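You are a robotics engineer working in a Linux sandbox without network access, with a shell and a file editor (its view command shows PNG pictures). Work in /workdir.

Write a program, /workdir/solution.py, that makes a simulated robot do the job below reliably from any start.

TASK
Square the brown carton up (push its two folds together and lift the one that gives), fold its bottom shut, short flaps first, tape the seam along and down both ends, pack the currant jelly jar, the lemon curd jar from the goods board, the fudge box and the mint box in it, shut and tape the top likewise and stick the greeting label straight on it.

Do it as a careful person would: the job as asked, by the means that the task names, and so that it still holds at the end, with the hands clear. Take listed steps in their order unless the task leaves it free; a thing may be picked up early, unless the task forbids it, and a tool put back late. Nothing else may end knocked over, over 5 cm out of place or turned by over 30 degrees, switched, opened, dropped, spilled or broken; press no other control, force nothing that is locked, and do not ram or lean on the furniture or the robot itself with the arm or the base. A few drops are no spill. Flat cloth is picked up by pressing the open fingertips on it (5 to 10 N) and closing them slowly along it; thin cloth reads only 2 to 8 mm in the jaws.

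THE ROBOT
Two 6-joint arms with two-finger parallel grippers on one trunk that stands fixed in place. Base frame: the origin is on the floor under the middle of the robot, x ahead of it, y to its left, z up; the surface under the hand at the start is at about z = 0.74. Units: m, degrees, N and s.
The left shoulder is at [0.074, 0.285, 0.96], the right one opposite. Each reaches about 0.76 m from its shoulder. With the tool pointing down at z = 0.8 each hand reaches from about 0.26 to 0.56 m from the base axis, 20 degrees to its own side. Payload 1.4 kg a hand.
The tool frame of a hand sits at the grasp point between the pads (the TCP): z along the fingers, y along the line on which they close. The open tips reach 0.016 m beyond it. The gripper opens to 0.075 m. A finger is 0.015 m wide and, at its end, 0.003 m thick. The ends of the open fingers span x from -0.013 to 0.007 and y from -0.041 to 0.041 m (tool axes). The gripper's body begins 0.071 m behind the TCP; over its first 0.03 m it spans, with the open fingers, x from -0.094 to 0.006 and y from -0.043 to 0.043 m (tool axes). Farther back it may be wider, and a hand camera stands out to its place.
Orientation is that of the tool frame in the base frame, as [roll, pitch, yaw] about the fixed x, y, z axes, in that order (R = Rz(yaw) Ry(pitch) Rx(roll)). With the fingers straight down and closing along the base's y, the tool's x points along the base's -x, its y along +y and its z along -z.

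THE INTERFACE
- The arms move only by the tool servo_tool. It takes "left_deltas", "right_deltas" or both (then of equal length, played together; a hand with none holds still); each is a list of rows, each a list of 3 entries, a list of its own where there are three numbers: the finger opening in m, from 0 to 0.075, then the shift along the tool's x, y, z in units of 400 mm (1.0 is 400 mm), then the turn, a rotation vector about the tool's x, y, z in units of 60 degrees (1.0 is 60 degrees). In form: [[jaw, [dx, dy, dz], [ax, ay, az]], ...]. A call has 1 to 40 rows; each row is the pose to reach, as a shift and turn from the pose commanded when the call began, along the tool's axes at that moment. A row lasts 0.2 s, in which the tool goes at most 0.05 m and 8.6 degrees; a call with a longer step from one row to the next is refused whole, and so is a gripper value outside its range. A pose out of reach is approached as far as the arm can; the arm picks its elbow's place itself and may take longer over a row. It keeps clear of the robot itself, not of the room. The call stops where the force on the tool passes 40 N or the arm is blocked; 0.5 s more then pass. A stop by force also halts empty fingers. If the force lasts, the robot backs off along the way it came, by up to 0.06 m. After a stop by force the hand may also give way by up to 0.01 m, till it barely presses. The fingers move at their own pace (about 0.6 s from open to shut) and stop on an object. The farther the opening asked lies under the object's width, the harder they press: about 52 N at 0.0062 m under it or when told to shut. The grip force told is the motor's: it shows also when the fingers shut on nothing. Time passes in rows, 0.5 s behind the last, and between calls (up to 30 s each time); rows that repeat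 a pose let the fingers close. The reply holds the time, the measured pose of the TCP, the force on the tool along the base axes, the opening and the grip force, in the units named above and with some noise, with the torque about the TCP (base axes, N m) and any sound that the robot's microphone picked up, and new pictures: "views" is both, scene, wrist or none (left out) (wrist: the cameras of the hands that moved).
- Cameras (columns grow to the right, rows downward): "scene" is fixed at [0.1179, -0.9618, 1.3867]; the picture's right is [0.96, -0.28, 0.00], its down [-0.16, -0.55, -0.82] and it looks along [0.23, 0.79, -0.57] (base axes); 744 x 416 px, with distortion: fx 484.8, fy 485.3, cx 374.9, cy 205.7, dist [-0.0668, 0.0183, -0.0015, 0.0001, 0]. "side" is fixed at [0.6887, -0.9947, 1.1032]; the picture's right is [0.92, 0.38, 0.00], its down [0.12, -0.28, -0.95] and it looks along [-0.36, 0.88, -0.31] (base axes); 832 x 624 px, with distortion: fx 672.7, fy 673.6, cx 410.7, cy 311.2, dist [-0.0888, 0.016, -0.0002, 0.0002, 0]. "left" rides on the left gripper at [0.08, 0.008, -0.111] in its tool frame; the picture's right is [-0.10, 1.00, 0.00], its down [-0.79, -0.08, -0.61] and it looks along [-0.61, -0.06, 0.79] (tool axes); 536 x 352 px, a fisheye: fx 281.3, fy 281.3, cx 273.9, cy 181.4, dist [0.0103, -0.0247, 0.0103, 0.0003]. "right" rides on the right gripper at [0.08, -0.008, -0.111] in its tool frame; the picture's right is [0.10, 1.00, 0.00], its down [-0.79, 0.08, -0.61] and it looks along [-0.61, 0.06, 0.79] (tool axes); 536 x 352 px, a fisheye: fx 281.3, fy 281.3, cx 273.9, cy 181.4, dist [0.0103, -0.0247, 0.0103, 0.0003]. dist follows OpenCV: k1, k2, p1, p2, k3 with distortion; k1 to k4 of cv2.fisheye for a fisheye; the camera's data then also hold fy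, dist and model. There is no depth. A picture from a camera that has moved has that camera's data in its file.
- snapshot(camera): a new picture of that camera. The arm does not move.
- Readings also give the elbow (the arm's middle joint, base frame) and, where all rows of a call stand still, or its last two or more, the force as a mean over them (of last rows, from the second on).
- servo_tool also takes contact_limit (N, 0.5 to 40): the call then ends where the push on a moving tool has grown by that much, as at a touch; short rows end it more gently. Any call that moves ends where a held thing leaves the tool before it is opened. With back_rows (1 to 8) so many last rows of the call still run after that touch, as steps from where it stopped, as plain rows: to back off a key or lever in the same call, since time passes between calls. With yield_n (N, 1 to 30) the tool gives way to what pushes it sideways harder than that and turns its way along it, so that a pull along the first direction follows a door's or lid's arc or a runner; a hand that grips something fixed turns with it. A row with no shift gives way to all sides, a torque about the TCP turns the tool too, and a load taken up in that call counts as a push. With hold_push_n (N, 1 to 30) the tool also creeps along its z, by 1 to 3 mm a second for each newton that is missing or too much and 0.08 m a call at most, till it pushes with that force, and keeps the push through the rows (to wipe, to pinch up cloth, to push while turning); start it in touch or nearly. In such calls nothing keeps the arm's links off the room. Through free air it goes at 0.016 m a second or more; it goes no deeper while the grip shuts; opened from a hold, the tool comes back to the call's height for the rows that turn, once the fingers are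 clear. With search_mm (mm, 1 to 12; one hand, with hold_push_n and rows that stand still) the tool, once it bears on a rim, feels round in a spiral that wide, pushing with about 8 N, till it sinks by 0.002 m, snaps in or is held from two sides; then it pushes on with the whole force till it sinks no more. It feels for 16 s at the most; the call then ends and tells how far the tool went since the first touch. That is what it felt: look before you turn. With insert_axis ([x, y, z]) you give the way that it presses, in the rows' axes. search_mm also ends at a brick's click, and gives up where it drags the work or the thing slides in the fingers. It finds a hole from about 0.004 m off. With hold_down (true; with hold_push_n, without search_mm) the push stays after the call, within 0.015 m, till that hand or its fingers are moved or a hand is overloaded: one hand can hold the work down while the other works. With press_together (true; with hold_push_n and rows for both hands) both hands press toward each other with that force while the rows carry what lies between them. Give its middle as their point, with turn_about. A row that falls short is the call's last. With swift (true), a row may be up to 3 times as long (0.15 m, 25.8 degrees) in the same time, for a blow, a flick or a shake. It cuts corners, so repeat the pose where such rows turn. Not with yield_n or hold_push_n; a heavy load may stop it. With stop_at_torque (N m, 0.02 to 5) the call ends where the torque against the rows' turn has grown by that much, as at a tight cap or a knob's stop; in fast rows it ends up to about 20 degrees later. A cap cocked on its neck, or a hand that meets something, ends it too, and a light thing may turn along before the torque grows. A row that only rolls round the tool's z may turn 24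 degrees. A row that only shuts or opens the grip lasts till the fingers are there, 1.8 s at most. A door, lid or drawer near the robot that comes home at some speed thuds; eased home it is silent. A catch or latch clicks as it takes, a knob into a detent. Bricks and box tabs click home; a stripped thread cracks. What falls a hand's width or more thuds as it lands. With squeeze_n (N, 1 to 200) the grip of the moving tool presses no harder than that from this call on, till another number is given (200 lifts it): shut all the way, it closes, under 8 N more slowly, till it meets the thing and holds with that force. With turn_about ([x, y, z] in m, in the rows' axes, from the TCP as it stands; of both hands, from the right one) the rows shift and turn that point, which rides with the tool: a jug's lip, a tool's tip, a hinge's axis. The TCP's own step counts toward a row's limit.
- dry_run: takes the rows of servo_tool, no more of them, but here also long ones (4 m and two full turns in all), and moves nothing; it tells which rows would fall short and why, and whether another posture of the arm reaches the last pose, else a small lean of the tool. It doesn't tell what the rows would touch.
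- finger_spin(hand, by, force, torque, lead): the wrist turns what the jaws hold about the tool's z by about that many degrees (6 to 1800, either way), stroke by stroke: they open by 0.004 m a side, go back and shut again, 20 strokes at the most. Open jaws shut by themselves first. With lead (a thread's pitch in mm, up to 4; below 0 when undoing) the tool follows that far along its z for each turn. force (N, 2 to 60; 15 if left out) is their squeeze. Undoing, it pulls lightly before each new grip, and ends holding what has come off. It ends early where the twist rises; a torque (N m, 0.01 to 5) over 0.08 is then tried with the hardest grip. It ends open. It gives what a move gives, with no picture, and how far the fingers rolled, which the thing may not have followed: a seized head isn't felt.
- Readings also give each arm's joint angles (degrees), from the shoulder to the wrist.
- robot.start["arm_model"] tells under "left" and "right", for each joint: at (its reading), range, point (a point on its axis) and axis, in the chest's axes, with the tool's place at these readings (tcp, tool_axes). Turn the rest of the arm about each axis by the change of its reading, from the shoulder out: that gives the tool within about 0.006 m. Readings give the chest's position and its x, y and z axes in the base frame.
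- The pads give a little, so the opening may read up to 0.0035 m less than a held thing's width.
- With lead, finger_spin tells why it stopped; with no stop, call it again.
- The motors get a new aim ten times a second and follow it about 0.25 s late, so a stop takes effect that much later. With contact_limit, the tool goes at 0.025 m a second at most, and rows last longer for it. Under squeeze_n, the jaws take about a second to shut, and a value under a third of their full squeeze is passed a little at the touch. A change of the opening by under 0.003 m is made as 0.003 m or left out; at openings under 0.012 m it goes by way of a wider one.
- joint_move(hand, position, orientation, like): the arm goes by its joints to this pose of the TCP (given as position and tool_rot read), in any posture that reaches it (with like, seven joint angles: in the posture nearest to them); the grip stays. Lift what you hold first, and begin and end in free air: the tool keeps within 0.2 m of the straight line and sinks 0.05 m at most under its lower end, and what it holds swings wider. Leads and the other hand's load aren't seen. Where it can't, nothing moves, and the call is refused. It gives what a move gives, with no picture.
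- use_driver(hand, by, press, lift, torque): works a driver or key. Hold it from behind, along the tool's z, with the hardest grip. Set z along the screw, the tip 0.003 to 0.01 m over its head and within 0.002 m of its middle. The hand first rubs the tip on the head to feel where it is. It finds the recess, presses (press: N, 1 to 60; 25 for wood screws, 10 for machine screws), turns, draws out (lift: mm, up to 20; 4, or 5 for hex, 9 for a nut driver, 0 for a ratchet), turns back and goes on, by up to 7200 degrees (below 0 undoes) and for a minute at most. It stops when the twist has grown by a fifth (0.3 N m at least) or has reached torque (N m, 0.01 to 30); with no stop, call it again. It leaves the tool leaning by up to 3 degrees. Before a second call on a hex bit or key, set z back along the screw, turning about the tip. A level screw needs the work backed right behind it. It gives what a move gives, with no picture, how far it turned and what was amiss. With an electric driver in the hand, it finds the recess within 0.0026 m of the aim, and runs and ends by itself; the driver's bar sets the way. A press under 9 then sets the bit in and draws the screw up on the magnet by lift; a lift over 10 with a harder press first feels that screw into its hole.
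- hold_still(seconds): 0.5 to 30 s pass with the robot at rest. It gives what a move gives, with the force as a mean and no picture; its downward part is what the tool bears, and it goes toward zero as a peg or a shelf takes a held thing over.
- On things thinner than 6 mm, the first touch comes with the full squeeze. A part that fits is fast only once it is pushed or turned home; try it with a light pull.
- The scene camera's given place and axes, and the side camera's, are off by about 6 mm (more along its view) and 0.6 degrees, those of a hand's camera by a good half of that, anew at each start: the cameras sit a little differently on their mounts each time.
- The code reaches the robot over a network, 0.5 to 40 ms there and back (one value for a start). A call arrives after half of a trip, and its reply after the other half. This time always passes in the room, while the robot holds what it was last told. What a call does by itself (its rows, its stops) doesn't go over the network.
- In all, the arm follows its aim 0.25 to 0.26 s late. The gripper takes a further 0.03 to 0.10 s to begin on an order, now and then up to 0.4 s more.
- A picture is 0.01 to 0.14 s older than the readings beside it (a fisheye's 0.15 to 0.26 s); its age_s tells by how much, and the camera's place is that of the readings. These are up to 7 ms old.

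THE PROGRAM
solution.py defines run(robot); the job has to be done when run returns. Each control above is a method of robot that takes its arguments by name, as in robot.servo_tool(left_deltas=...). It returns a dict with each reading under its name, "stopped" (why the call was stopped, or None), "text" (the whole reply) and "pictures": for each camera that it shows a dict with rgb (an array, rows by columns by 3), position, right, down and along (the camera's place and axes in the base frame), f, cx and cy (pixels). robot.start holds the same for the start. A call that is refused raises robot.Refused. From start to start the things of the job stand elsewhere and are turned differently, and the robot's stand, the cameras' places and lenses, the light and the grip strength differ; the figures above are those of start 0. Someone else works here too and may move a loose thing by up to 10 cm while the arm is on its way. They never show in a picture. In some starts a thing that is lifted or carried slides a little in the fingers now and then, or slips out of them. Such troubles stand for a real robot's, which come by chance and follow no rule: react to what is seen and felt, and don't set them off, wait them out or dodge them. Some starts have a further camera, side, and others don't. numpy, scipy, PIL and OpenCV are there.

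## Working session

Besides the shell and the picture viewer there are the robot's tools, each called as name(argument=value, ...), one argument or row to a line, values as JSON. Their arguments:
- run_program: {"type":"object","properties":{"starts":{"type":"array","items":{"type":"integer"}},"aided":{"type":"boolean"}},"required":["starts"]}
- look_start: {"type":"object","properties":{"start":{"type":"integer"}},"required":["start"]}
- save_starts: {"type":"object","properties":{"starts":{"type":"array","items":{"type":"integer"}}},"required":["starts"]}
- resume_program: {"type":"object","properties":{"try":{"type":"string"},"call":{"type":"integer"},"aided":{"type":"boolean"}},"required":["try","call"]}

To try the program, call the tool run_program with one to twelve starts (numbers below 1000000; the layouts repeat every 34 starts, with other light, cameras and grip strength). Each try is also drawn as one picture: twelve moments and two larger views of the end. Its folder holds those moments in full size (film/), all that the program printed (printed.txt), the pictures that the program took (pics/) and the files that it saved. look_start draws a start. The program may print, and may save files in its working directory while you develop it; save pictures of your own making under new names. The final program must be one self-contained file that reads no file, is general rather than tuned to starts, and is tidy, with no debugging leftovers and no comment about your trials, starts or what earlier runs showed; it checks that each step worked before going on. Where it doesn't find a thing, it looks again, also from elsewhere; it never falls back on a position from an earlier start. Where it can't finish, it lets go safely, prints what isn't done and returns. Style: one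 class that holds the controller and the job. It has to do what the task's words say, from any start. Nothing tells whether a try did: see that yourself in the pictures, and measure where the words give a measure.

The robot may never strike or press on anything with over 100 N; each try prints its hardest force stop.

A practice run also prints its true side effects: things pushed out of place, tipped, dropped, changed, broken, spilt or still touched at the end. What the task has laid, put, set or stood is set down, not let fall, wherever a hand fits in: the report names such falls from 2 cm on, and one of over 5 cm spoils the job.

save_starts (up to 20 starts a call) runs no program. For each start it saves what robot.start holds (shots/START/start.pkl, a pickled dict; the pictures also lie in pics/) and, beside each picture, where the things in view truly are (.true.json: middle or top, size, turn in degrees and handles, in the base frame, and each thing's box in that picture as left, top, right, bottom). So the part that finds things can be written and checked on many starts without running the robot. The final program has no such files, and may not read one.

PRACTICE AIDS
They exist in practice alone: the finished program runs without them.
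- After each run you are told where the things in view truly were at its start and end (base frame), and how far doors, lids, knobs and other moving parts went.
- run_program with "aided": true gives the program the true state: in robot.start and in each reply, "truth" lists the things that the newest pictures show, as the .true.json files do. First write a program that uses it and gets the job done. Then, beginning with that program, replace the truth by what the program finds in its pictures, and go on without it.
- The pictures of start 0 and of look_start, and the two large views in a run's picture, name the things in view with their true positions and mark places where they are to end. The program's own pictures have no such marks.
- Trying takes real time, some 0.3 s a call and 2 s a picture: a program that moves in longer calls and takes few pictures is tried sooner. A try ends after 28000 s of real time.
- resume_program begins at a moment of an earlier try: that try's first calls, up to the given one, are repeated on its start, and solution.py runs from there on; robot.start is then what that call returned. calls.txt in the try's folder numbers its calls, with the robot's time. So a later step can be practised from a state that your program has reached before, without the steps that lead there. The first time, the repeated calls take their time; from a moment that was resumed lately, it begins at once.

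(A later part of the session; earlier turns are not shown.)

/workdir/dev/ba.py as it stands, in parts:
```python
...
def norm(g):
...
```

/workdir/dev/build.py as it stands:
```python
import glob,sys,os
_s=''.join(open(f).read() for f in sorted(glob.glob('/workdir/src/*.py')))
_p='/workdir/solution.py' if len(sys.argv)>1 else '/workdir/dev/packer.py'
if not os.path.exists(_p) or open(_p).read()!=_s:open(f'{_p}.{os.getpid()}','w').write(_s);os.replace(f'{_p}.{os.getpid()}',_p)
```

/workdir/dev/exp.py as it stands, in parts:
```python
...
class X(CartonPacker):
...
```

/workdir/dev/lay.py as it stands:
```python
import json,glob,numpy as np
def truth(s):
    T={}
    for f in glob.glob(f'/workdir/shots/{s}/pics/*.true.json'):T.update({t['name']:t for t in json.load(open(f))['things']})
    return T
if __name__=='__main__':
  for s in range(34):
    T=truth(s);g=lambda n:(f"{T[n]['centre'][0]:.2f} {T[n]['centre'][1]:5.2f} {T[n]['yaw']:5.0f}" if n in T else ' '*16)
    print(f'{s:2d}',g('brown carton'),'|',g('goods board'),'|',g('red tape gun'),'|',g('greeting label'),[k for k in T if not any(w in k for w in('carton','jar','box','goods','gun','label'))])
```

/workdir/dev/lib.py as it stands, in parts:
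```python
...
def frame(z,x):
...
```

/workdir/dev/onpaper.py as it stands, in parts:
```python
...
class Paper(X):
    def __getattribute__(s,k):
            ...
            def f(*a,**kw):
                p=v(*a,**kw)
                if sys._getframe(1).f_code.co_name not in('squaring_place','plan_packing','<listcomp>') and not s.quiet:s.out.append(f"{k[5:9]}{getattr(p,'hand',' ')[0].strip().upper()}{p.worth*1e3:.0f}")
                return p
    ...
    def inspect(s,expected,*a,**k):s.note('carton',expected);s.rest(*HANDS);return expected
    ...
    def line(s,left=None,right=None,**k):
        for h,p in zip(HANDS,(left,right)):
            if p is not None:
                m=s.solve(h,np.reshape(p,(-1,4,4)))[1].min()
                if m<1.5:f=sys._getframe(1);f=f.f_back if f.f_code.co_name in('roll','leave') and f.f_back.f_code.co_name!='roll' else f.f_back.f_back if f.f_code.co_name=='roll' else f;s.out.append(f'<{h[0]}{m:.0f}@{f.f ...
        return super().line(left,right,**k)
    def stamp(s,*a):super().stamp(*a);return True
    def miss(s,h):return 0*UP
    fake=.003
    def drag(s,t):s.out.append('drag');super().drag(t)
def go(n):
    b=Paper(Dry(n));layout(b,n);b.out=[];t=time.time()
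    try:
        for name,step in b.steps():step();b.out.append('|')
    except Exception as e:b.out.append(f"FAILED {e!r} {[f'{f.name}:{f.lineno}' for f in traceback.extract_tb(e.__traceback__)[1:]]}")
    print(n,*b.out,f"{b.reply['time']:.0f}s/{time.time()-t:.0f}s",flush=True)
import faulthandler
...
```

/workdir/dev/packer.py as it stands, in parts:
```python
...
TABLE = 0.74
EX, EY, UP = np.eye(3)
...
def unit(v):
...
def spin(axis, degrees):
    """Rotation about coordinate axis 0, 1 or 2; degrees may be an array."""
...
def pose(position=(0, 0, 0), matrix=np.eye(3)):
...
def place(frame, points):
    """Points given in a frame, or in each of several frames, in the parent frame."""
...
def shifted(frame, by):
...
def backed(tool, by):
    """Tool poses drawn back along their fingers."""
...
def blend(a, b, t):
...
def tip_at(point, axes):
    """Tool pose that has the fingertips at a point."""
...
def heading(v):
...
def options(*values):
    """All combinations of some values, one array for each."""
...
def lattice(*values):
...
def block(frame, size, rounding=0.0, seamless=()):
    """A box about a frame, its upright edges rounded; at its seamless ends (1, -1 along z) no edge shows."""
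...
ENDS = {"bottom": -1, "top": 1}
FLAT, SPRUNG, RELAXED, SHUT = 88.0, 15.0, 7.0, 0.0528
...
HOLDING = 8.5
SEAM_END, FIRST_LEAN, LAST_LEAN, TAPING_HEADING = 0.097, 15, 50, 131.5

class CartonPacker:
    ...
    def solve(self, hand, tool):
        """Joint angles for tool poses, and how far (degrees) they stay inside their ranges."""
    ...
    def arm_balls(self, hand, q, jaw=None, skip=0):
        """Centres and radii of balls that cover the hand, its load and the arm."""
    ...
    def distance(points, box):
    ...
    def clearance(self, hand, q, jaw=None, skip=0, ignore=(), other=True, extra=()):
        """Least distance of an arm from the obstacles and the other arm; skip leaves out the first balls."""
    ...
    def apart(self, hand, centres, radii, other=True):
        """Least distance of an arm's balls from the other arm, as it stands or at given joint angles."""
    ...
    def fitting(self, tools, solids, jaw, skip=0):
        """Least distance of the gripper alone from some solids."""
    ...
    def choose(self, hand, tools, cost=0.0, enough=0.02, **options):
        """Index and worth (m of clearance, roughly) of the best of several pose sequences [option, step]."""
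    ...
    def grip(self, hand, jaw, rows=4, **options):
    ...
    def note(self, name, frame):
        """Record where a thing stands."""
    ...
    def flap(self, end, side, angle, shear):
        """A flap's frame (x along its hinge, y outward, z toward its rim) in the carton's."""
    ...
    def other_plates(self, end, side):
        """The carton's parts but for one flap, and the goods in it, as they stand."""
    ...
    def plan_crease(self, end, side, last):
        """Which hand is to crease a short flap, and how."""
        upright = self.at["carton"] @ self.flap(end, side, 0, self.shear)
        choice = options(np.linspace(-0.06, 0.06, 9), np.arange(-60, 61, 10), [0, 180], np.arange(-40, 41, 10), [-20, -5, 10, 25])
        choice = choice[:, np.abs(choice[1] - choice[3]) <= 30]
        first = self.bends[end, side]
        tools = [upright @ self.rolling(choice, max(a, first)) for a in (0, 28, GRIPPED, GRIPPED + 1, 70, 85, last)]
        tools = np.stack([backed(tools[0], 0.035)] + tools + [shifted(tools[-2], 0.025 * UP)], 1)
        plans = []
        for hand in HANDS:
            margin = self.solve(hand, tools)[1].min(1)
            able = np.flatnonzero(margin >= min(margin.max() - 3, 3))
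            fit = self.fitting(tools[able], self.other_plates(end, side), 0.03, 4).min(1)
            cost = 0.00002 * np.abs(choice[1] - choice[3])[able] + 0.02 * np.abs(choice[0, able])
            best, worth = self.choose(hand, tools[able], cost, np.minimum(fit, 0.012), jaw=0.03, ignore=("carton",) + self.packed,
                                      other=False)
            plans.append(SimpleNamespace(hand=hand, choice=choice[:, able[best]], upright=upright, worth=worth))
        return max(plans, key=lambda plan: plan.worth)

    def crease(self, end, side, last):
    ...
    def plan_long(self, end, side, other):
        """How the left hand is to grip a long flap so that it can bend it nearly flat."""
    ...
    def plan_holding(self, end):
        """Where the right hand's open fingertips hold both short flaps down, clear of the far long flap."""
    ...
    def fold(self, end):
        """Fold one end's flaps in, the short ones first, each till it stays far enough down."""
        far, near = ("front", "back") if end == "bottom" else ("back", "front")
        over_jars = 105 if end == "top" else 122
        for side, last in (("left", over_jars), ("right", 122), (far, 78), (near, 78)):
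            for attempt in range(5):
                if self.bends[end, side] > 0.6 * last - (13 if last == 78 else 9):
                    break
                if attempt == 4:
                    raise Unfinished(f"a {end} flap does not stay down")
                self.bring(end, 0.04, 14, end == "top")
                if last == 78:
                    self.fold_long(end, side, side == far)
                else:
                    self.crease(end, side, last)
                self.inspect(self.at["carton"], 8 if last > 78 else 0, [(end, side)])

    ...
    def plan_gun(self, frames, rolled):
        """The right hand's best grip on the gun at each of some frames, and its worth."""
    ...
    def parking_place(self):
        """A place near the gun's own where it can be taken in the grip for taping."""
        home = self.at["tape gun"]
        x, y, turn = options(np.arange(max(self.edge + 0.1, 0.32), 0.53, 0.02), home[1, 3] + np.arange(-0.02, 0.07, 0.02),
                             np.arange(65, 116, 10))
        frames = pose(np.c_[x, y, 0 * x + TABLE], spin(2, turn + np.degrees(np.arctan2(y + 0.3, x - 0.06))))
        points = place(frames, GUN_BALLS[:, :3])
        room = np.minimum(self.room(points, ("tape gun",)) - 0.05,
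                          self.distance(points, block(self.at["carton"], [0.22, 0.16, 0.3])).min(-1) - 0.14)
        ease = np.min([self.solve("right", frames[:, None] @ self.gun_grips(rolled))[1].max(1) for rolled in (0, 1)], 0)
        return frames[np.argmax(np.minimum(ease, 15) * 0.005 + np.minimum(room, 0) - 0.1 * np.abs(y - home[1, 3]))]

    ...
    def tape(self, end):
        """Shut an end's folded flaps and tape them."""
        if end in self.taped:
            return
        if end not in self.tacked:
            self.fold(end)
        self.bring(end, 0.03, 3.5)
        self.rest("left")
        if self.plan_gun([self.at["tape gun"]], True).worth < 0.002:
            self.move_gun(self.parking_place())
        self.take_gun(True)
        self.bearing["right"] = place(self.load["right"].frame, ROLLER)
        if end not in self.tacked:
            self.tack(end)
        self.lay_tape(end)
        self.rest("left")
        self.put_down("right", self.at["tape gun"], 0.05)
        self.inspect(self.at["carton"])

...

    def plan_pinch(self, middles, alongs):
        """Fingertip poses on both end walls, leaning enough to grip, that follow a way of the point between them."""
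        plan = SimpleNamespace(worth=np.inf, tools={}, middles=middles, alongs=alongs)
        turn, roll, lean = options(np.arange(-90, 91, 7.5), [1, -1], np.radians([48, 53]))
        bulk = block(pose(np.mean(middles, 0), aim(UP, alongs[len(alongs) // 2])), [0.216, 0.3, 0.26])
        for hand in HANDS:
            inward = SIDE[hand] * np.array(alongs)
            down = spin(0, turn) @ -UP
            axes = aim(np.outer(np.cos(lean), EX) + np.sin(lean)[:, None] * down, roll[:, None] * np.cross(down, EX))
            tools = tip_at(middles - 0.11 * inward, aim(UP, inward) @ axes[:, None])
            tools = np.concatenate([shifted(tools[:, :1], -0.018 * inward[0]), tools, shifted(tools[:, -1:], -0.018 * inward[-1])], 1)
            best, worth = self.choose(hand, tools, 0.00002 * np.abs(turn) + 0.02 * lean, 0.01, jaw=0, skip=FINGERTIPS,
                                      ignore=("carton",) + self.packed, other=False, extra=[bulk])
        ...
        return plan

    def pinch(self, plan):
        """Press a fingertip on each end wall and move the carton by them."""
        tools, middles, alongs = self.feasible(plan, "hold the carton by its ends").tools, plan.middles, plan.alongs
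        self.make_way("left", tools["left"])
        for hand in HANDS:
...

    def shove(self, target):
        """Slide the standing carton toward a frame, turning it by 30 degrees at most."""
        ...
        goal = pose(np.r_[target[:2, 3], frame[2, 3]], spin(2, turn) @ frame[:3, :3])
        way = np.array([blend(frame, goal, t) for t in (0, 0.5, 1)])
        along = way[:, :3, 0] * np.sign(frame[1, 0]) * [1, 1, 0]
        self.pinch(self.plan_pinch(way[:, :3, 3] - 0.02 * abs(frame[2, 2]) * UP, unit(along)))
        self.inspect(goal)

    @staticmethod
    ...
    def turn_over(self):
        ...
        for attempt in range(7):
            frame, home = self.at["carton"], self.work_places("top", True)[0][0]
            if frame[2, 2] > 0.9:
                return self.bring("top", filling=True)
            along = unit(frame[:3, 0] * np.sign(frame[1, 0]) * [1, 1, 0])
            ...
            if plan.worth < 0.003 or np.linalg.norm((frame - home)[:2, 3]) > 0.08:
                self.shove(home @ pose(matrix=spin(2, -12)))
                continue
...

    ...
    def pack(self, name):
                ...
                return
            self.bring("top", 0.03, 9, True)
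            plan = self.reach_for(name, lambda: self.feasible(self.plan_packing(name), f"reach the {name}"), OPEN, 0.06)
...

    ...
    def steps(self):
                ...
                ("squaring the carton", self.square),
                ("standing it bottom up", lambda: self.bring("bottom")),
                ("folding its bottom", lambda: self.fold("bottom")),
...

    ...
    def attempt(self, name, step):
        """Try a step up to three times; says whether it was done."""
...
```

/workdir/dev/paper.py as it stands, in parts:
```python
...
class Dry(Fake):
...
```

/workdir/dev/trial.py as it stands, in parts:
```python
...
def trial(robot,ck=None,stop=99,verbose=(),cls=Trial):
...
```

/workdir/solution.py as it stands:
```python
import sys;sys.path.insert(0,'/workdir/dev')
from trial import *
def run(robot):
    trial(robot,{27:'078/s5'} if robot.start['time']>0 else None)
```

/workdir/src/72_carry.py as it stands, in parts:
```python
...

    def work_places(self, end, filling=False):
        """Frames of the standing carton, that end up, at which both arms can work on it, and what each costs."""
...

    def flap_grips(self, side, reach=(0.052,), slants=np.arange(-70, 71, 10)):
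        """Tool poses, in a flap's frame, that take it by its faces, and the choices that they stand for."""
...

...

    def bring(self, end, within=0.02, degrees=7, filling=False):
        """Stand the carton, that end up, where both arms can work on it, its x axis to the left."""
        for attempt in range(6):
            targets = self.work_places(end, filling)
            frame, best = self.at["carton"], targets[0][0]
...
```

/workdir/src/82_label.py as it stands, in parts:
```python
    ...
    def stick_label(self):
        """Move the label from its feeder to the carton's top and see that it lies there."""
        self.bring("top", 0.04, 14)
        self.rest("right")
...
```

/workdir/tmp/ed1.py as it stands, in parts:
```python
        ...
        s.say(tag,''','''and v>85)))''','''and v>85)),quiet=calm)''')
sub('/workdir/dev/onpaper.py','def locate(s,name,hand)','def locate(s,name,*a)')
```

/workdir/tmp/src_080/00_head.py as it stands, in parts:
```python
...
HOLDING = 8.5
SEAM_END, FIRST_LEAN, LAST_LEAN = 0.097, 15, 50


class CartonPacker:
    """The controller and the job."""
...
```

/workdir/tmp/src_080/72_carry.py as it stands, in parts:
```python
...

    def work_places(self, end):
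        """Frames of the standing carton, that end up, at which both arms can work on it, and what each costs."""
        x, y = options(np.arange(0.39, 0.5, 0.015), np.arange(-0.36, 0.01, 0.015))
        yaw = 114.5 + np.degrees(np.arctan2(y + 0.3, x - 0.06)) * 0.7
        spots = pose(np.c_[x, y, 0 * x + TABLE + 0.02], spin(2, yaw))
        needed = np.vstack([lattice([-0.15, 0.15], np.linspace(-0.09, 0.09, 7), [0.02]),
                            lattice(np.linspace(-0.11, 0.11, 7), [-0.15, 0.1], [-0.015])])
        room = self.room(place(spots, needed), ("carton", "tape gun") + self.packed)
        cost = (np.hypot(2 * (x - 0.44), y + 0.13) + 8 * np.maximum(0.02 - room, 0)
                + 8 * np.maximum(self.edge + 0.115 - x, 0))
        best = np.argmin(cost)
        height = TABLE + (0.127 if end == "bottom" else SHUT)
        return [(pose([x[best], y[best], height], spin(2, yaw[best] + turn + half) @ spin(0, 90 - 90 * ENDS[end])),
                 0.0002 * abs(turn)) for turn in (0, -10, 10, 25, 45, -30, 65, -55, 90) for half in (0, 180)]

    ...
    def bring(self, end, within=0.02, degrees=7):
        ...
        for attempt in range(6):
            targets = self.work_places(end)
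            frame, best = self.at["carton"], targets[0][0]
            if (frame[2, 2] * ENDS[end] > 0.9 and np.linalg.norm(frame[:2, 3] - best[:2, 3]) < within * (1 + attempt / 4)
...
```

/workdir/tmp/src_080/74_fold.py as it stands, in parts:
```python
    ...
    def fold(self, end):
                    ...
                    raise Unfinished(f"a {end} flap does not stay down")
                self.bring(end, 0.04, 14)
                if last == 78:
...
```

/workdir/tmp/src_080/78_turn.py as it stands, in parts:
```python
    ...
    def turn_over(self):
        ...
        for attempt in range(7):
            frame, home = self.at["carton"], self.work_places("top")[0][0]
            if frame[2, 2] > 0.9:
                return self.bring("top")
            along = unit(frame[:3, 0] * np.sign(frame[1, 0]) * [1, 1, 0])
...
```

View /workdir/tmp/m1.png

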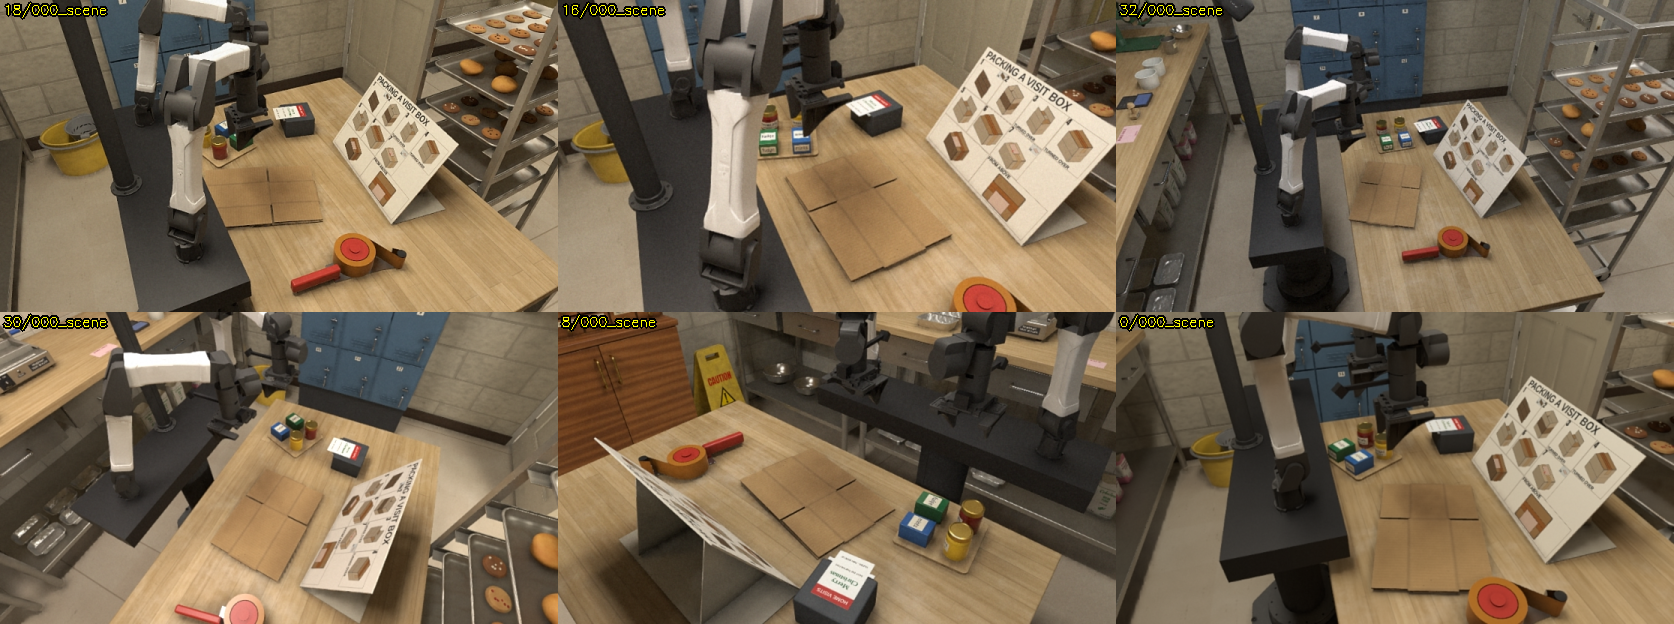

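```bash
cd /workdir; cat > dev/t_pinch.py <<'EOF'
import sys;sys.path.insert(0,'/workdir/dev')
from paper import *
b=X(Dry(3));b.shear=0
def pinch(self,middle,along,half,across,leans,offs=(0,)):
    out=[]
    turn, roll, lean,off = options(np.arange(-120, 121, 7.5), [1, -1], np.radians(leans),offs)
    bulk = block(pose(middle, aim(UP,along)), [2*half-.004, across, 0.26])
    for hand in HANDS:
        inward = SIDE[hand]*np.array([along])
        down = spin(0, turn) @ -UP
        axes = aim(np.outer(np.cos(lean), EX) + np.sin(lean)[:, None] * down, roll[:, None] * np.cross(down, EX))
        tools = tip_at(middle - half * inward+off[:,None,None]*np.cross(UP,along), aim(UP, inward) @ axes[:, None])
        tools = np.concatenate([shifted(tools[:, :1], -0.018 * inward[0]), tools], 1)
        best, worth = self.choose(hand, tools, 0.00002 * np.abs(turn) + 0.02 * lean, 0.01, jaw=0, skip=FINGERTIPS,ignore=("carton",), other=False, extra=[bulk])
        out.append(worth)
    return out
for x,y in eval(sys.argv[1]):
  for kind in 'ends','sides':
    o=[]
    for yaw in range(60,240,12):
        F=pose([x,y,TABLE+SHUT-.02],spin(2,yaw))
        w=pinch(b,F[:3,3],F[:3,0],.11,.16,[48,53]) if kind=='ends' else pinch(b,F[:3,3],-F[:3,1],.08,.22,[48,53])
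        o.append('%3.0f%4.0f'%tuple(np.maximum(np.array(w)*1e3,-99)))
    print(x,y,kind[0],'|'.join(o),flush=True)
EOF
export OMP_NUM_THREADS=1; (python3 dev/t_pinch.py "(.45,-.19),(.40,-.22),(.5,-.15)" > tmp/a.txt &  python3 dev/t_pinch.py "(.44,-.12),(.38,-.12),(.47,-.27)" > tmp/b.txt; wait); python3 -c "print(' '*13+'|'.join('%7d'%y for y in range(60,240,12)))"; cat tmp/a.txt tmp/b.txt
```

```text
                  60|     72|     84|     96|    108|    120|    132|    144|    156|    168|    180|    192|    204|    216|    228
0.45 -0.19 e  10  10| 10  10| 10  10| 10  10| 10  10| 10  10| 10   9| 10 -99| 10 -99| 10 -99| 10 -99| 10 -99| 10 -99| -9 -99|-67 -99
0.45 -0.19 s -99  10|-99  10|-99  10|-99  10|-99  10|-43  10|  9  10| 10  10| 10  10| 10  10| 10  10| 10  10| 10  10| 10  10| 10   7
0.4 -0.22 e  10  10| 10  10| 10  10| 10  10| 10  10| 10  10| 10  10| 10 -99| 10 -99| -7 -99|-16 -99|-21 -99|-21 -99|-53 -99|-99 -99
0.4 -0.22 s -99  10|-99  10|-99   9|-99  -1|-99  10| -9  10| 10  10| 10  10| 10  10| 10  10| 10  10| 10  10| 10  10| 10  10| 10  10
0.5 -0.15 e  10  10| 10  10| 10  10| 10  10| 10  10| 10  10| 10 -99| 10 -99| 10 -99| 10 -99| 10 -99| 10 -99| 10 -99|  9 -99|-32 -99
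0.5 -0.15 s -99  10|-99  10|-99  10|-99  10|-99  10|-99  10|-10  10| 10  10| 10  10| 10  10| 10  10| 10  10| 10  10| 10  10| 10 -99
0.44 -0.12 e  10  10| 10  10| 10  10| 10  10| 10  10| 10  10| 10  10| 10 -99| 10 -99|  9 -99| 10 -99| 10 -99|  7 -99| 10 -99|  1 -99
0.44 -0.12 s -99  10|-99  10|-99  10|-99  10|-99  10| -9  10| 10  10| 10  10| 10  10| 10  10| 10  10| 10  10| 10  10| 10  10| 10  10
0.38 -0.12 e  10  10| 10  10| 10  10| 10  10| 10  10| 10  10| 10  10| 10  10| -5 -99|-23 -99|-23 -99|-30 -99|-35 -99|-30 -99|-32 -99
0.38 -0.12 s -99  10|-99  10|-99  -4|-99  -7|-30  -8| 10  10| 10  10| 10  10| 10  10| 10  10| 10  10| 10  10| 10  10| 10  10| 10  10
0.47 -0.27 e   9  10| 10  10| 10  10| 10  10| 10  10| 10   8| 10 -99| 10 -99| 10 -99| 10 -99| 10 -99| 10 -99|-26 -99|-99 -99|-99 -99
0.47 -0.27 s -99  10|-99  10|-99  10|-99  10|-99  10|-99  10|-43  10|  9  10| 10  10| 10  10| 10  10| 10  10| 10  10| 10   6| 10 -99
```

```bash
cd /workdir; cat > tmp/ed3.py <<'EOF'
import sys;sys.path.insert(0,'/workdir/dev');from sub import sub
sub('00_','SEAM_END, FIRST_LEAN, LAST_LEAN, TAPING_HEADING = 0.097, 15, 50, 131.5','''SEAM_END, FIRST_LEAN, LAST_LEAN = 0.097, 15, 50

# Where, with either end up, and at what heading of the seam both arms reach the carton best and keep apart.
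WORK_PLACE, WORK_HEADING = {"bottom": (0.44, -0.14), "top": (0.45, -0.195)}, 130''')
s=open('/workdir/src/72_carry.py').read();i,j=s.index('    def work_places'),s.index('    def flap_grips')
s=s[:i]+'''    def work_places(self, end):
        """Frames of the standing carton, that end up, at which both arms can work on it, and what each costs."""
        xy = WORK_PLACE[end] + lattice(np.arange(-0.06, 0.061, 0.01), np.arange(-0.2, 0.13, 0.01))
        spots = pose(np.insert(xy, 2, TABLE + 0.02, 1), spin(2, WORK_HEADING))
        needed = np.vstack([lattice([-0.15, 0.15], np.linspace(-0.09, 0.09, 7), [0.02]),
                            lattice(np.linspace(-0.11, 0.11, 7), [-0.15, 0.1], [-0.015])])
        room = self.room(place(spots, needed), ("carton", "tape gun") + self.packed)
        cost = (np.linalg.norm((xy - WORK_PLACE[end]) * [2, 1], axis=1) + 8 * np.maximum(0.02 - room, 0)
                + 8 * np.maximum(self.edge + 0.115 - xy[:, 0], 0))
        centre = np.r_[xy[np.argmin(cost)], TABLE + (0.127 if end == "bottom" else SHUT)]
        return [(pose(centre, spin(2, WORK_HEADING + turn + half) @ spin(0, 90 - 90 * ENDS[end])), 0.0002 * abs(turn))
                for turn in (0, -10, 10, 25, 45, -30, 65, -55, 90) for half in (0, 180)]

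'''+s[j:];open('/workdir/src/72_carry.py','w').write(s)
sub('72_','def bring(self, end, within=0.02, degrees=7, filling=False)','def bring(self, end, within=0.02, degrees=3.5)','self.work_places(end, filling)','self.work_places(end)')
sub('74_','self.bring(end, 0.04, 14, end == "top")','self.bring(end, 0.04, 14)')
sub('80_','self.bring("top", 0.03, 9, True)','self.bring("top", 0.03, 7)')
sub('90_','lambda: self.bring("bottom")','lambda: self.bring("bottom", 0.02, 7)')
sub('76_','self.bring(end, 0.03, 3.5)','self.bring(end, 0.03)','np.arange(-0.02, 0.07, 0.02)','np.arange(-0.1, 0.07, 0.02)',
'''        room = np.minimum(self.room(points, ("tape gun",)) - 0.05,
                          self.distance(points, block(self.at["carton"], [0.22, 0.16, 0.3])).min(-1) - 0.14)
''','''        cartons = [block(frame, [0.22, 0.16, 0.3]) for frame in (self.at["carton"], self.work_places("top")[0][0])]
        room = np.min([self.room(points, ("tape gun",)) - 0.05] + [self.distance(points, box).min(-1) - 0.14 for box in cartons], 0)
''','''        if self.plan_gun([self.at["tape gun"]], True).worth < 0.002:''','''        if self.gun_home is None or self.plan_gun([self.at["tape gun"]], True).worth < 0.002:''')
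sub('78_','''    def plan_pinch(self, middles, alongs):
        """Fingertip poses on both end walls, leaning enough to grip, that follow a way of the point between them."""''','''    def plan_pinch(self, middles, alongs, half=0.11):
        """Fingertip poses on two opposite walls, leaning enough to grip, that follow a way of the point between them."""''',
'[0.216, 0.3, 0.26]','[2 * half - 0.004, 0.3, 0.26]','middles - 0.11 * inward','middles - half * inward',
'"""Press a fingertip on each end wall and move the carton by them."""','"""Press a fingertip on each of two walls and move the carton by them."""','"hold the carton by its ends"','"hold the carton by its walls"',
'''        way = np.array([blend(frame, goal, t) for t in (0, 0.5, 1)])
        along = way[:, :3, 0] * np.sign(frame[1, 0]) * [1, 1, 0]
        self.pinch(self.plan_pinch(way[:, :3, 3] - 0.02 * abs(frame[2, 2]) * UP, unit(along)))
        self.inspect(goal)
''','''        plans = []
        for share, (axis, half) in itertools.product((1, 0.7, 0.4), ((0, 0.11), (1, 0.08))):
            if abs(frame[2, axis]) < 0.2:
                way = np.array([blend(frame, goal, t * share) for t in (0, 0.5, 1)])
                along = unit(way[:, :3, axis] * np.sign(frame[1, axis]) * [1, 1, 0])
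                plan = self.plan_pinch(way[:, :3, 3] - 0.02 * abs(frame[2, 2]) * UP, along, half)
                plans.append((min(plan.worth, 0.002) + 0.015 * share - 0.001 * axis, plan, way[-1]))
        _, plan, goal = max(plans, key=lambda entry: entry[0])
        self.pinch(plan)
        self.inspect(goal)
''','self.work_places("top", True)[0][0]','self.work_places("top")[0][0]','self.bring("top", filling=True)','self.bring("top")','spin(2, -12)','spin(2, -18)')
sub('/workdir/dev/onpaper.py',"('squaring_place','plan_packing',","('squaring_place','plan_packing','shove',",'''    fake=.003
''','''    def pinch(s,p):s.out.append(f'P{p.worth*1e3:.0f}@{heading(p.alongs[0]):.0f}>{heading(p.alongs[-1]):.0f}');super().pinch(p)
    fake=.003
''',"s.out.append(f\"{k[5:9]}","k=='plan_pinch' or s.out.append(f\"{k[5:9]}","print(n,*b.out,","print(n,b.at['carton'][:2,3].round(2),*b.out,")
EOF
python3 tmp/ed3.py && python3 dev/build.py; export OMP_NUM_THREADS=1; (python3 dev/onpaper.py 0 2 3 16 25 31 &  python3 dev/onpaper.py 27 18 32 9 20 30; wait)
```

```text
27 [ 0.45 -0.19] | squa8 | carrR10 | creaR9 creaR6 hold8 long12 long12 | gunR12 gunR12 shut11 stea12 | P5@130>112 P10@112>112 P10@112>112 P9@112>130 | packR8 slot4 | packL8 packR8 slot4 | packL8 packR8 slot5 | packL8 packR8 slot4 | creaR12 creaR0 hold8 long5 long12 | gunR12 gunR12 shut11 stea12 | labeL6 | gunR12 | | 1006s/45s
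0 [ 0.39 -0.19] | drag squa6 | carrR10 | creaR9 creaR6 hold8 long12 long12 | gunR12 gunR12 shut11 stea12 | P-3@130>112 P10@112>112 P10@112>112 P-2@112>130 | packR8 slot4 | packR8 slot4 | packR0 slot5 | packR3 slot4 | P0@130>130 creaR12 creaR0 hold8 long-17 long0 | gunR12 gunR12 shut11 stea12 | labeL6 | gunR12 | | 999s/50s
2 [ 0.45 -0.19] | squa8 | carrR10 | creaR9 creaR6 hold8 long12 long12 | gunR12 gunR12 shut11 stea12 | P2@130>117 P10@117>117 P10@117>117 P9@117>130 | packL8 packR8 slot4 | packL8 packR8 slot4 | packL8 packR8 slot5 | packL8 packR8 slot4 | creaR12 creaR0 hold8 long5 long12 | gunR12 gunR12 shut11 stea12 | labeL6 | gunR12 | | 1016s/46s
18 [ 0.44 -0.18] | drag drag squa6 | carrR10 | creaR9 creaR6 hold8 long12 long12 | gunR12 gunR12 shut11 stea12 | P10@130>130 P10@130>130 P4@130>130 P9@130>130 | packR8 slot4 | packL8 packR8 slot4 | packL8 packR8 slot5 | packL8 packR8 slot4 | creaR12 creaR0 hold8 long-2 long12 | gunR12 gunR12 shut11 stea12 | labeL6 | gunR12 | | 1049s/61s
3 [ 0.45 -0.19] | squa8 | carrR10 | creaR9 creaR6 hold8 long12 long12 | gunR12 gunR12 shut11 stea12 | P8@130>112 P10@112>112 P10@112>112 P9@112>130 | packL8 packR8 slot4 | packR4 slot4 | packL8 packR8 slot5 | packL8 packR8 slot4 | creaR12 creaR0 hold8 long5 long12 | gunR12 gunR12 shut11 stea12 | labeL6 | gunR12 | | 1024s/44s
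32 [ 0.45 -0.19] | squa8 | carrR10 | creaR9 creaR6 hold8 long12 long12 | gunR12 gunR12 shut11 stea12 | P10@130>130 P6@130>117 P10@117>117 P-0@117>130 | packL8 packR8 slot4 | packL8 packR8 slot4 | packL8 packR8 slot5 | packL8 packR8 slot4 | creaR12 creaR0 hold8 long5 long12 | gunR12 gunR12 shut11 stea12 | labeL6 | gunR12 | | 1029s/44s
16 [ 0.4  -0.19] | drag squa8 | carrR10 | creaR9 creaR6 hold8 long12 long12 | gunR12 gunR12 shut11 stea12 | P10@130>130 P7@130>117 P10@117>117 P5@117>130 | packL8 packR8 slot4 | packL8 packR8 slot4 | packL8 packR8 slot5 | packL8 packR8 slot4 | creaR12 creaR0 hold8 long-12 long0 | gunR12 gunR12 shut11 stea12 | labeL6 | gunR12 | | 1056s/52s
9 [ 0.43 -0.2 ] | drag squa7 | carrR10 | creaR9 creaR2 hold8 long12 long12 | gunR12 gunR12 shut11 stea4 <l1@1884> | P10@40>33 P-2@123>112 P10@112>112 P10@112>112 P3@112>125 P-1@125>128 | packR8 slot4 | packR8 slot4 | packR2 slot5 | P-4@128>129 packR8 slot4 | creaR12 creaR0 hold8 long5 long12 | P-1@129>130 gunR12 gunR12 shut11 stea12 | labeL6 | gunR12 | | 1071s/48s
25 [ 0.41 -0.2 ] | drag squa5 | carrR10 | creaR9 creaR6 hold8 long12 long12 | gunR12 gunR12 shut11 stea12 | P-2@130>117 P10@117>117 P10@117>117 P7@117>130 | packR8 slot4 | packR8 slot4 | packR8 slot5 | P4@130>130 packR8 slot4 | creaR12 creaR0 hold8 long-4 long3 | gunR12 gunR12 shut11 stea12 | labeL6 | gunR12 | | 1010s/51s
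20 [ 0.4  -0.19] | drag drag squa8 (route 7s rest:643) | carrR10 | creaR9 creaR6 hold8 long12 long12 | gunR12 gunR12 shut11 stea12 | P10@130>130 P10@130>130 P1@130>130 P10@130>130 | packR8 slot4 | packR8 slot4 | packL8 packR8 slot5 | packL8 packR8 slot4 | creaR12 creaR0 hold8 long-12 long0 | gunR12 gunR12 shut11 stea12 | labeL6 | gunR12 | | 1039s/64s
31 [ 0.46 -0.19] | squa8 | carrR10 | creaR9 creaR6 hold8 long12 long12 | gunR12 gunR12 shut11 stea12 | P8@130>130 P-1@130>112 P10@112>112 P1@112>130 | packL8 packR8 slot4 | packL8 packR8 slot4 | packL8 packR8 slot5 | packL8 packR8 slot3 | creaR12 creaR0 hold8 long9 long12 | gunR12 gunR12 shut11 stea12 | labeL6 | gunR12 | | 1022s/46s
30 [ 0.46 -0.19] | squa8 | carrR10 | creaR9 creaR6 hold8 long12 long12 | gunR12 gunR12 shut11 stea12 | P10@130>130 P6@130>117 P10@117>117 P3@117>122 P2@122>128 | packL8 packR8 slot4 | packL8 packR8 slot4 | packL8 packR8 slot5 | packL8 packR8 slot3 | creaR12 creaR0 hold8 long8 long12 | gunR12 gunR12 shut11 stea12 | labeL6 | gunR12 | | 1043s/47s
```

```bash
cd /workdir; cat > dev/t_long.py <<'EOF'
import sys;sys.path.insert(0,'/workdir/dev')
from paper import *
b=X(Dry(3));b.shear=0
room=dict(b.obstacles)
for x in (.39,.42):
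  for y in (-.19,-.23,-.27):
    for yaw in (115,130):
        b.obstacles=dict(room);b.packed=();b.bends={k:(90. if k[0]=='bottom' else 0.) for k in b.bends};b.goal['left']=np.radians(REST['left'])
        b.bends['top','left']=63;b.bends['top','right']=73
        b.note('carton',pose([x,y,TABLE+SHUT],spin(2,yaw)));o=[]
        h=b.plan_holding('top');b.goal['right']=b.solve('right',h.tool)[0];b.jaw['right']=OPEN
        for side in 'back','front':
            p=b.plan_long('top',side,True)
            tools=np.array([b.at['carton']@b.flap('top',side,a,0)@p.grip for a in(0,25,50,78)]);tools=np.concatenate([backed(tools[:1],.04),tools])
            q,m=b.solve('left',tools);oth=b.other_plates('top',side)
            o.append(f"w{p.worth*1e3:.0f} grip{(p.grip[:3,3]*1e3).round()} z{p.grip[:3,2].round(1)} m{m.round()} cl{b.clearance('left',q,.004,ignore=('carton',),other=False).min()*1e3:.0f} ap{(b.apart('left',*b.arm_balls('left',q,.004))*1e3).round()} fit{(b.fitting(tools[1:4],oth,.004)*1e3).round()}")
            b.bends.update({('top','back'):44.,('top','left'):84.,('top','right'):84.});b.note('carton',b.at['carton']);b.goal['right']=np.radians(REST['right'])
        print(x,y,yaw,'\n   '.join(o).replace('. ',' '))
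EOF
OMP_NUM_THREADS=1 python3 dev/t_long.py
```

```text
0.39 -0.19 115 w-9 grip[-42  -0  60.] z[ 0.9  0  -0.3] m[55 57 49 33 10.] cl-9 ap[51 14  5 -5 -2.] fit[34 27 -4.]
   w12 grip[98  0 62.] z[-0.9  0  -0.5] m[46 52 53 34 21.] cl18 ap[217 210 273 332 375.] fit[54 47  7.]
0.39 -0.19 130 w-16 grip[-66  -0  66.] z[ 0.6  0  -0.8] m[61 57 52 28  7.] cl-12 ap[47 24 -6 -9 -6.] fit[40 34 -1.]
   w4 grip[96  0 65.] z[-0.8  0  -0.6] m[49 50 62 46 20.] cl11 ap[154 147 243 300 355.] fit[54 48  5.]
0.39 -0.23 115 w-2 grip[-71  -0  48.] z[ 1   0  -0.2] m[33 36 30 19  5.] cl3 ap[80 42 37 32 33.] fit[29 24 11.]
   w12 grip[98  0 62.] z[-0.9  0  -0.5] m[54 55 56 38 25.] cl18 ap[187 183 248 296 338.] fit[54 47  7.]
0.39 -0.23 130 w-10 grip[-43  -0  45.] z[ 1  0 -0.] m[ 9 15 14 12  7.] cl-5 ap[60 22 18 18 19.] fit[23 17  1.]
   w4 grip[96  0 65.] z[-0.8  0  -0.6] m[47 49 60 49 24.] cl11 ap[118 115 212 275 324.] fit[54 48  5.]
0.39 -0.27 115 w4 grip[-71  -0  48.] z[ 1   0  -0.2] m[36 40 34 25 12.] cl5 ap[80 42 37 32 33.] fit[29 24 11.]
   w12 grip[100   0  58.] z[-1   0  -0.2] m[31 34 31 23 10.] cl13 ap[190 179 234 281 310.] fit[53 46 21.]
0.39 -0.27 130 w-7 grip[-43  -0  45.] z[ 1  0 -0.] m[14 21 20 18 15.] cl-7 ap[60 22 18 18 19.] fit[23 17  1.]
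   w4 grip[96  0 65.] z[-0.8  0  -0.6] m[46 47 57 52 29.] cl11 ap[ 85  86 179 236 288.] fit[54 48  5.]
0.42 -0.19 115 w-3 grip[-71  -0  60.] z[ 0.9  0  -0.3] m[50 53 48 31  8.] cl5 ap[77 38 30 21 23.] fit[39 33 -2.]
   w12 grip[99  0 60.] z[-0.9  0  -0.3] m[38 46 47 36 14.] cl40 ap[249 237 299 348 384.] fit[53 47 13.]
0.42 -0.19 130 w-6 grip[-43  -0  58.] z[ 1   0  -0.2] m[32 35 32 23 10.] cl2 ap[55 17 10  6  8.] fit[33 27  4.]
   w5 grip[71  0 60.] z[-0.9  0  -0.3] m[52 54 47 32 10.] cl8 ap[195 188 258 309 340.] fit[51 35  0.]
0.42 -0.23 115 w4 grip[-71  -0  58.] z[ 1   0  -0.2] m[38 41 34 23  9.] cl19 ap[82 44 38 34 35.] fit[39 32 16.]
   w12 grip[99  0 60.] z[-0.9  0  -0.3] m[46 52 49 39 18.] cl40 ap[219 211 274 313 347.] fit[53 47 13.]
0.42 -0.23 130 w-4 grip[-72  -0  45.] z[ 1  0 -0.] m[ 7 14 13  9  5.] cl2 ap[88 49 46 46 47.] fit[29 23 11.]
   w5 grip[71  0 58.] z[-1   0  -0.2] m[36 39 33 23  9.] cl12 ap[180 173 229 273 302.] fit[50 37  3.]
0.42 -0.27 115 w12 grip[-100   -0   58.] z[ 1   0  -0.2] m[38 41 35 24 10.] cl12 ap[110  70  66  61  62.] fit[47 41 26.]
   w12 grip[100   0  58.] z[-1   0  -0.2] m[32 36 33 26 14.] cl43 ap[206 198 252 286 311.] fit[53 46 21.]
0.42 -0.27 130 w0 grip[-72  -0  45.] z[ 1  0 -0.] m[12 19 18 16 12.] cl0 ap[88 49 46 46 47.] fit[29 23 11.]
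   w6 grip[71  0 58.] z[-1   0  -0.2] m[41 45 39 28 15.] cl12 ap[150 142 199 239 271.] fit[50 37  3.]
```

```bash
cd /workdir; cat > tmp/ed4.py <<'EOF'
import sys;sys.path.insert(0,'/workdir/dev');from sub import sub
sub('72_','''        cost = (np.linalg.norm((xy - WORK_PLACE[end]) * [2, 1], axis=1) + 8 * np.maximum(0.02 - room, 0)
                + 8 * np.maximum(self.edge + 0.115 - xy[:, 0], 0))
        centre = np.r_[xy[np.argmin(cost)], TABLE + (0.127 if end == "bottom" else SHUT)]
        return [(pose(centre, spin(2, WORK_HEADING + turn + half) @ spin(0, 90 - 90 * ENDS[end])), 0.0002 * abs(turn))
''','''        x, y = (xy - WORK_PLACE[end]).T
        cramped = np.minimum(x, 0) * (end == "top")
        best = np.argmin(np.hypot(2 * x, y - cramped) + 8 * np.maximum(0.02 - room, 0)
                         + 8 * np.maximum(self.edge + 0.115 - xy[:, 0], 0))
        centre = np.r_[xy[best], TABLE + (0.127 if end == "bottom" else SHUT)]
        yaw = WORK_HEADING + 300 * cramped[best] * (not taping)
        return [(pose(centre, spin(2, yaw + turn + half) @ spin(0, 90 - 90 * ENDS[end])), 0.0002 * abs(turn))
''','def work_places(self, end):','def work_places(self, end, taping=False):','def bring(self, end, within=0.02, degrees=3.5):','def bring(self, end, within=0.02, degrees=3.5, taping=False):','''            targets = self.work_places(end)
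''','''            targets = self.work_places(end, taping)
''')
sub('76_','self.bring(end, 0.03)','self.bring(end, 0.03, taping=True)')
sub('78_','self.shove(home @ pose(matrix=spin(2, -18)))','self.shove(pose(home[:3, 3], spin(2, 112)))')
EOF
python3 tmp/ed4.py && python3 dev/build.py; export OMP_NUM_THREADS=1; (python3 dev/onpaper.py 0 16 25 4 &  python3 dev/onpaper.py 20 21 24 9; wait)
```

```text
0 [ 0.39 -0.21] | drag squa6 | carrR10 | creaR9 creaR6 hold8 long12 long12 | gunR12 gunR12 shut11 stea12 | P-3@130>112 P10@112>112 P10@112>112 P-5@112>112 | packR8 slot4 | packR8 slot4 | packR0 slot5 | packR3 slot4 | creaR12 creaR0 hold8 long3 long12 | P7@112>130 gunR12 gunR12 shut11 stea12 | P8@130>112 labeL6 | gunR12 | | 1016s/43s
20 [ 0.4  -0.24] | drag drag squa8 (route 6s rest:643) | carrR10 | creaR9 creaR6 hold8 long12 long12 | gunR12 gunR12 shut11 stea12 | P2@130>117 P10@117>117 P10@117>117 P10@117>115 | packR8 slot4 | packR8 slot4 | packL8 packR8 slot5 | packL8 packR8 slot4 | creaR12 creaR0 hold8 long6 long12 | P3@115>130 gunR12 gunR12 shut11 stea12 | P3@130>115 labeL6 | gunR12 | | 1086s/57s
16 [ 0.4  -0.24] | drag squa8 | carrR10 | creaR9 creaR6 hold8 long12 long12 | gunR12 gunR12 shut11 stea12 | P-1@40>27 P10@117>117 P10@117>117 P8@117>115 | packL8 packR8 slot4 | packL8 packR8 slot4 | packL8 packR8 slot5 | packL8 packR8 slot4 | creaR12 creaR0 hold8 long6 long12 | P3@115>130 gunR12 gunR12 shut11 stea12 | P3@130>115 labeL6 | gunR12 | | 1093s/48s
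21 [ 0.41 -0.23] | drag squa8 | carrR10 | creaR9 creaR6 hold8 long12 long12 | gunR12 gunR12 shut11 stea12 | P1@40>27 P10@117>117 P10@117>117 P10@117>118 | packL8 packR8 slot3 | packL8 packR8 slot4 | packL8 packR8 slot5 | packR-1 slot4 | creaR12 creaR0 hold8 long6 long12 | P6@118>130 gunR12 gunR12 shut11 stea12 | labeL6 | gunR12 | | 1048s/48s
25 [ 0.41 -0.23] | drag squa5 | carrR10 | creaR9 creaR6 hold8 long12 long12 | gunR12 gunR12 shut11 stea12 | P-2@130>117 P10@117>117 P10@117>117 P10@117>118 | packR8 slot3 | packR8 slot4 | packR8 slot5 | packR8 slot4 | creaR12 creaR0 hold8 long6 long12 | P6@118>130 gunR12 gunR12 shut11 stea12 | labeL6 | gunR12 | | 1000s/45s
24 [ 0.41 -0.23] | drag squa8 | carrR10 | creaR9 creaR6 hold8 long12 long12 | gunR12 gunR12 shut11 stea12 | P1@40>27 P10@117>117 P10@117>117 P10@117>118 | packR8 slot3 | packL8 packR8 slot4 | packL8 packR8 slot5 | packL8 packR8 slot4 | creaR12 creaR0 hold8 long6 long12 | P6@118>130 gunR12 gunR12 shut11 stea12 | labeL6 | gunR12 | | 1053s/48s
4 [ 0.43 -0.21] | drag squa8 | carrR10 | creaR9 creaR6 hold8 long12 long12 | gunR12 gunR12 shut11 stea12 | P10@130>130 P4@130>117 P10@117>117 P6@117>124 | packR8 slot3 | packR8 slot4 | packL8 packR8 slot5 | packL8 packR8 slot4 | creaR12 creaR0 hold8 long5 long12 | P9@124>130 gunR12 gunR12 shut11 stea10 | labeL6 | gunR12 | | 1034s/40s
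9 [ 0.43 -0.21] | drag squa7 | carrR10 | creaR9 creaR2 hold8 long12 long12 | gunR12 gunR12 shut11 stea4 <l1@1887> | P10@40>33 P-2@123>112 P10@112>112 P10@112>112 P7@112>124 | packR8 slot4 | packR8 slot4 | packR5 slot5 | P1@124>124 packR8 slot4 | creaR12 creaR0 hold8 long8 long12 | P10@124>130 gunR12 gunR12 shut11 stea10 | labeL6 | gunR12 | | 1044s/39s
```

```bash
cd /workdir; sed -i 's/self.bring("top", 0.04, 14)/self.bring("top", 0.05, 14, True)/' src/82_label.py; cat > solution.py <<'EOF'
import sys;sys.path.insert(0,'/workdir/dev')
from trial import *
def run(robot):
    trial(robot)
EOF
python3 dev/build.py
```

```text
(no output)
```

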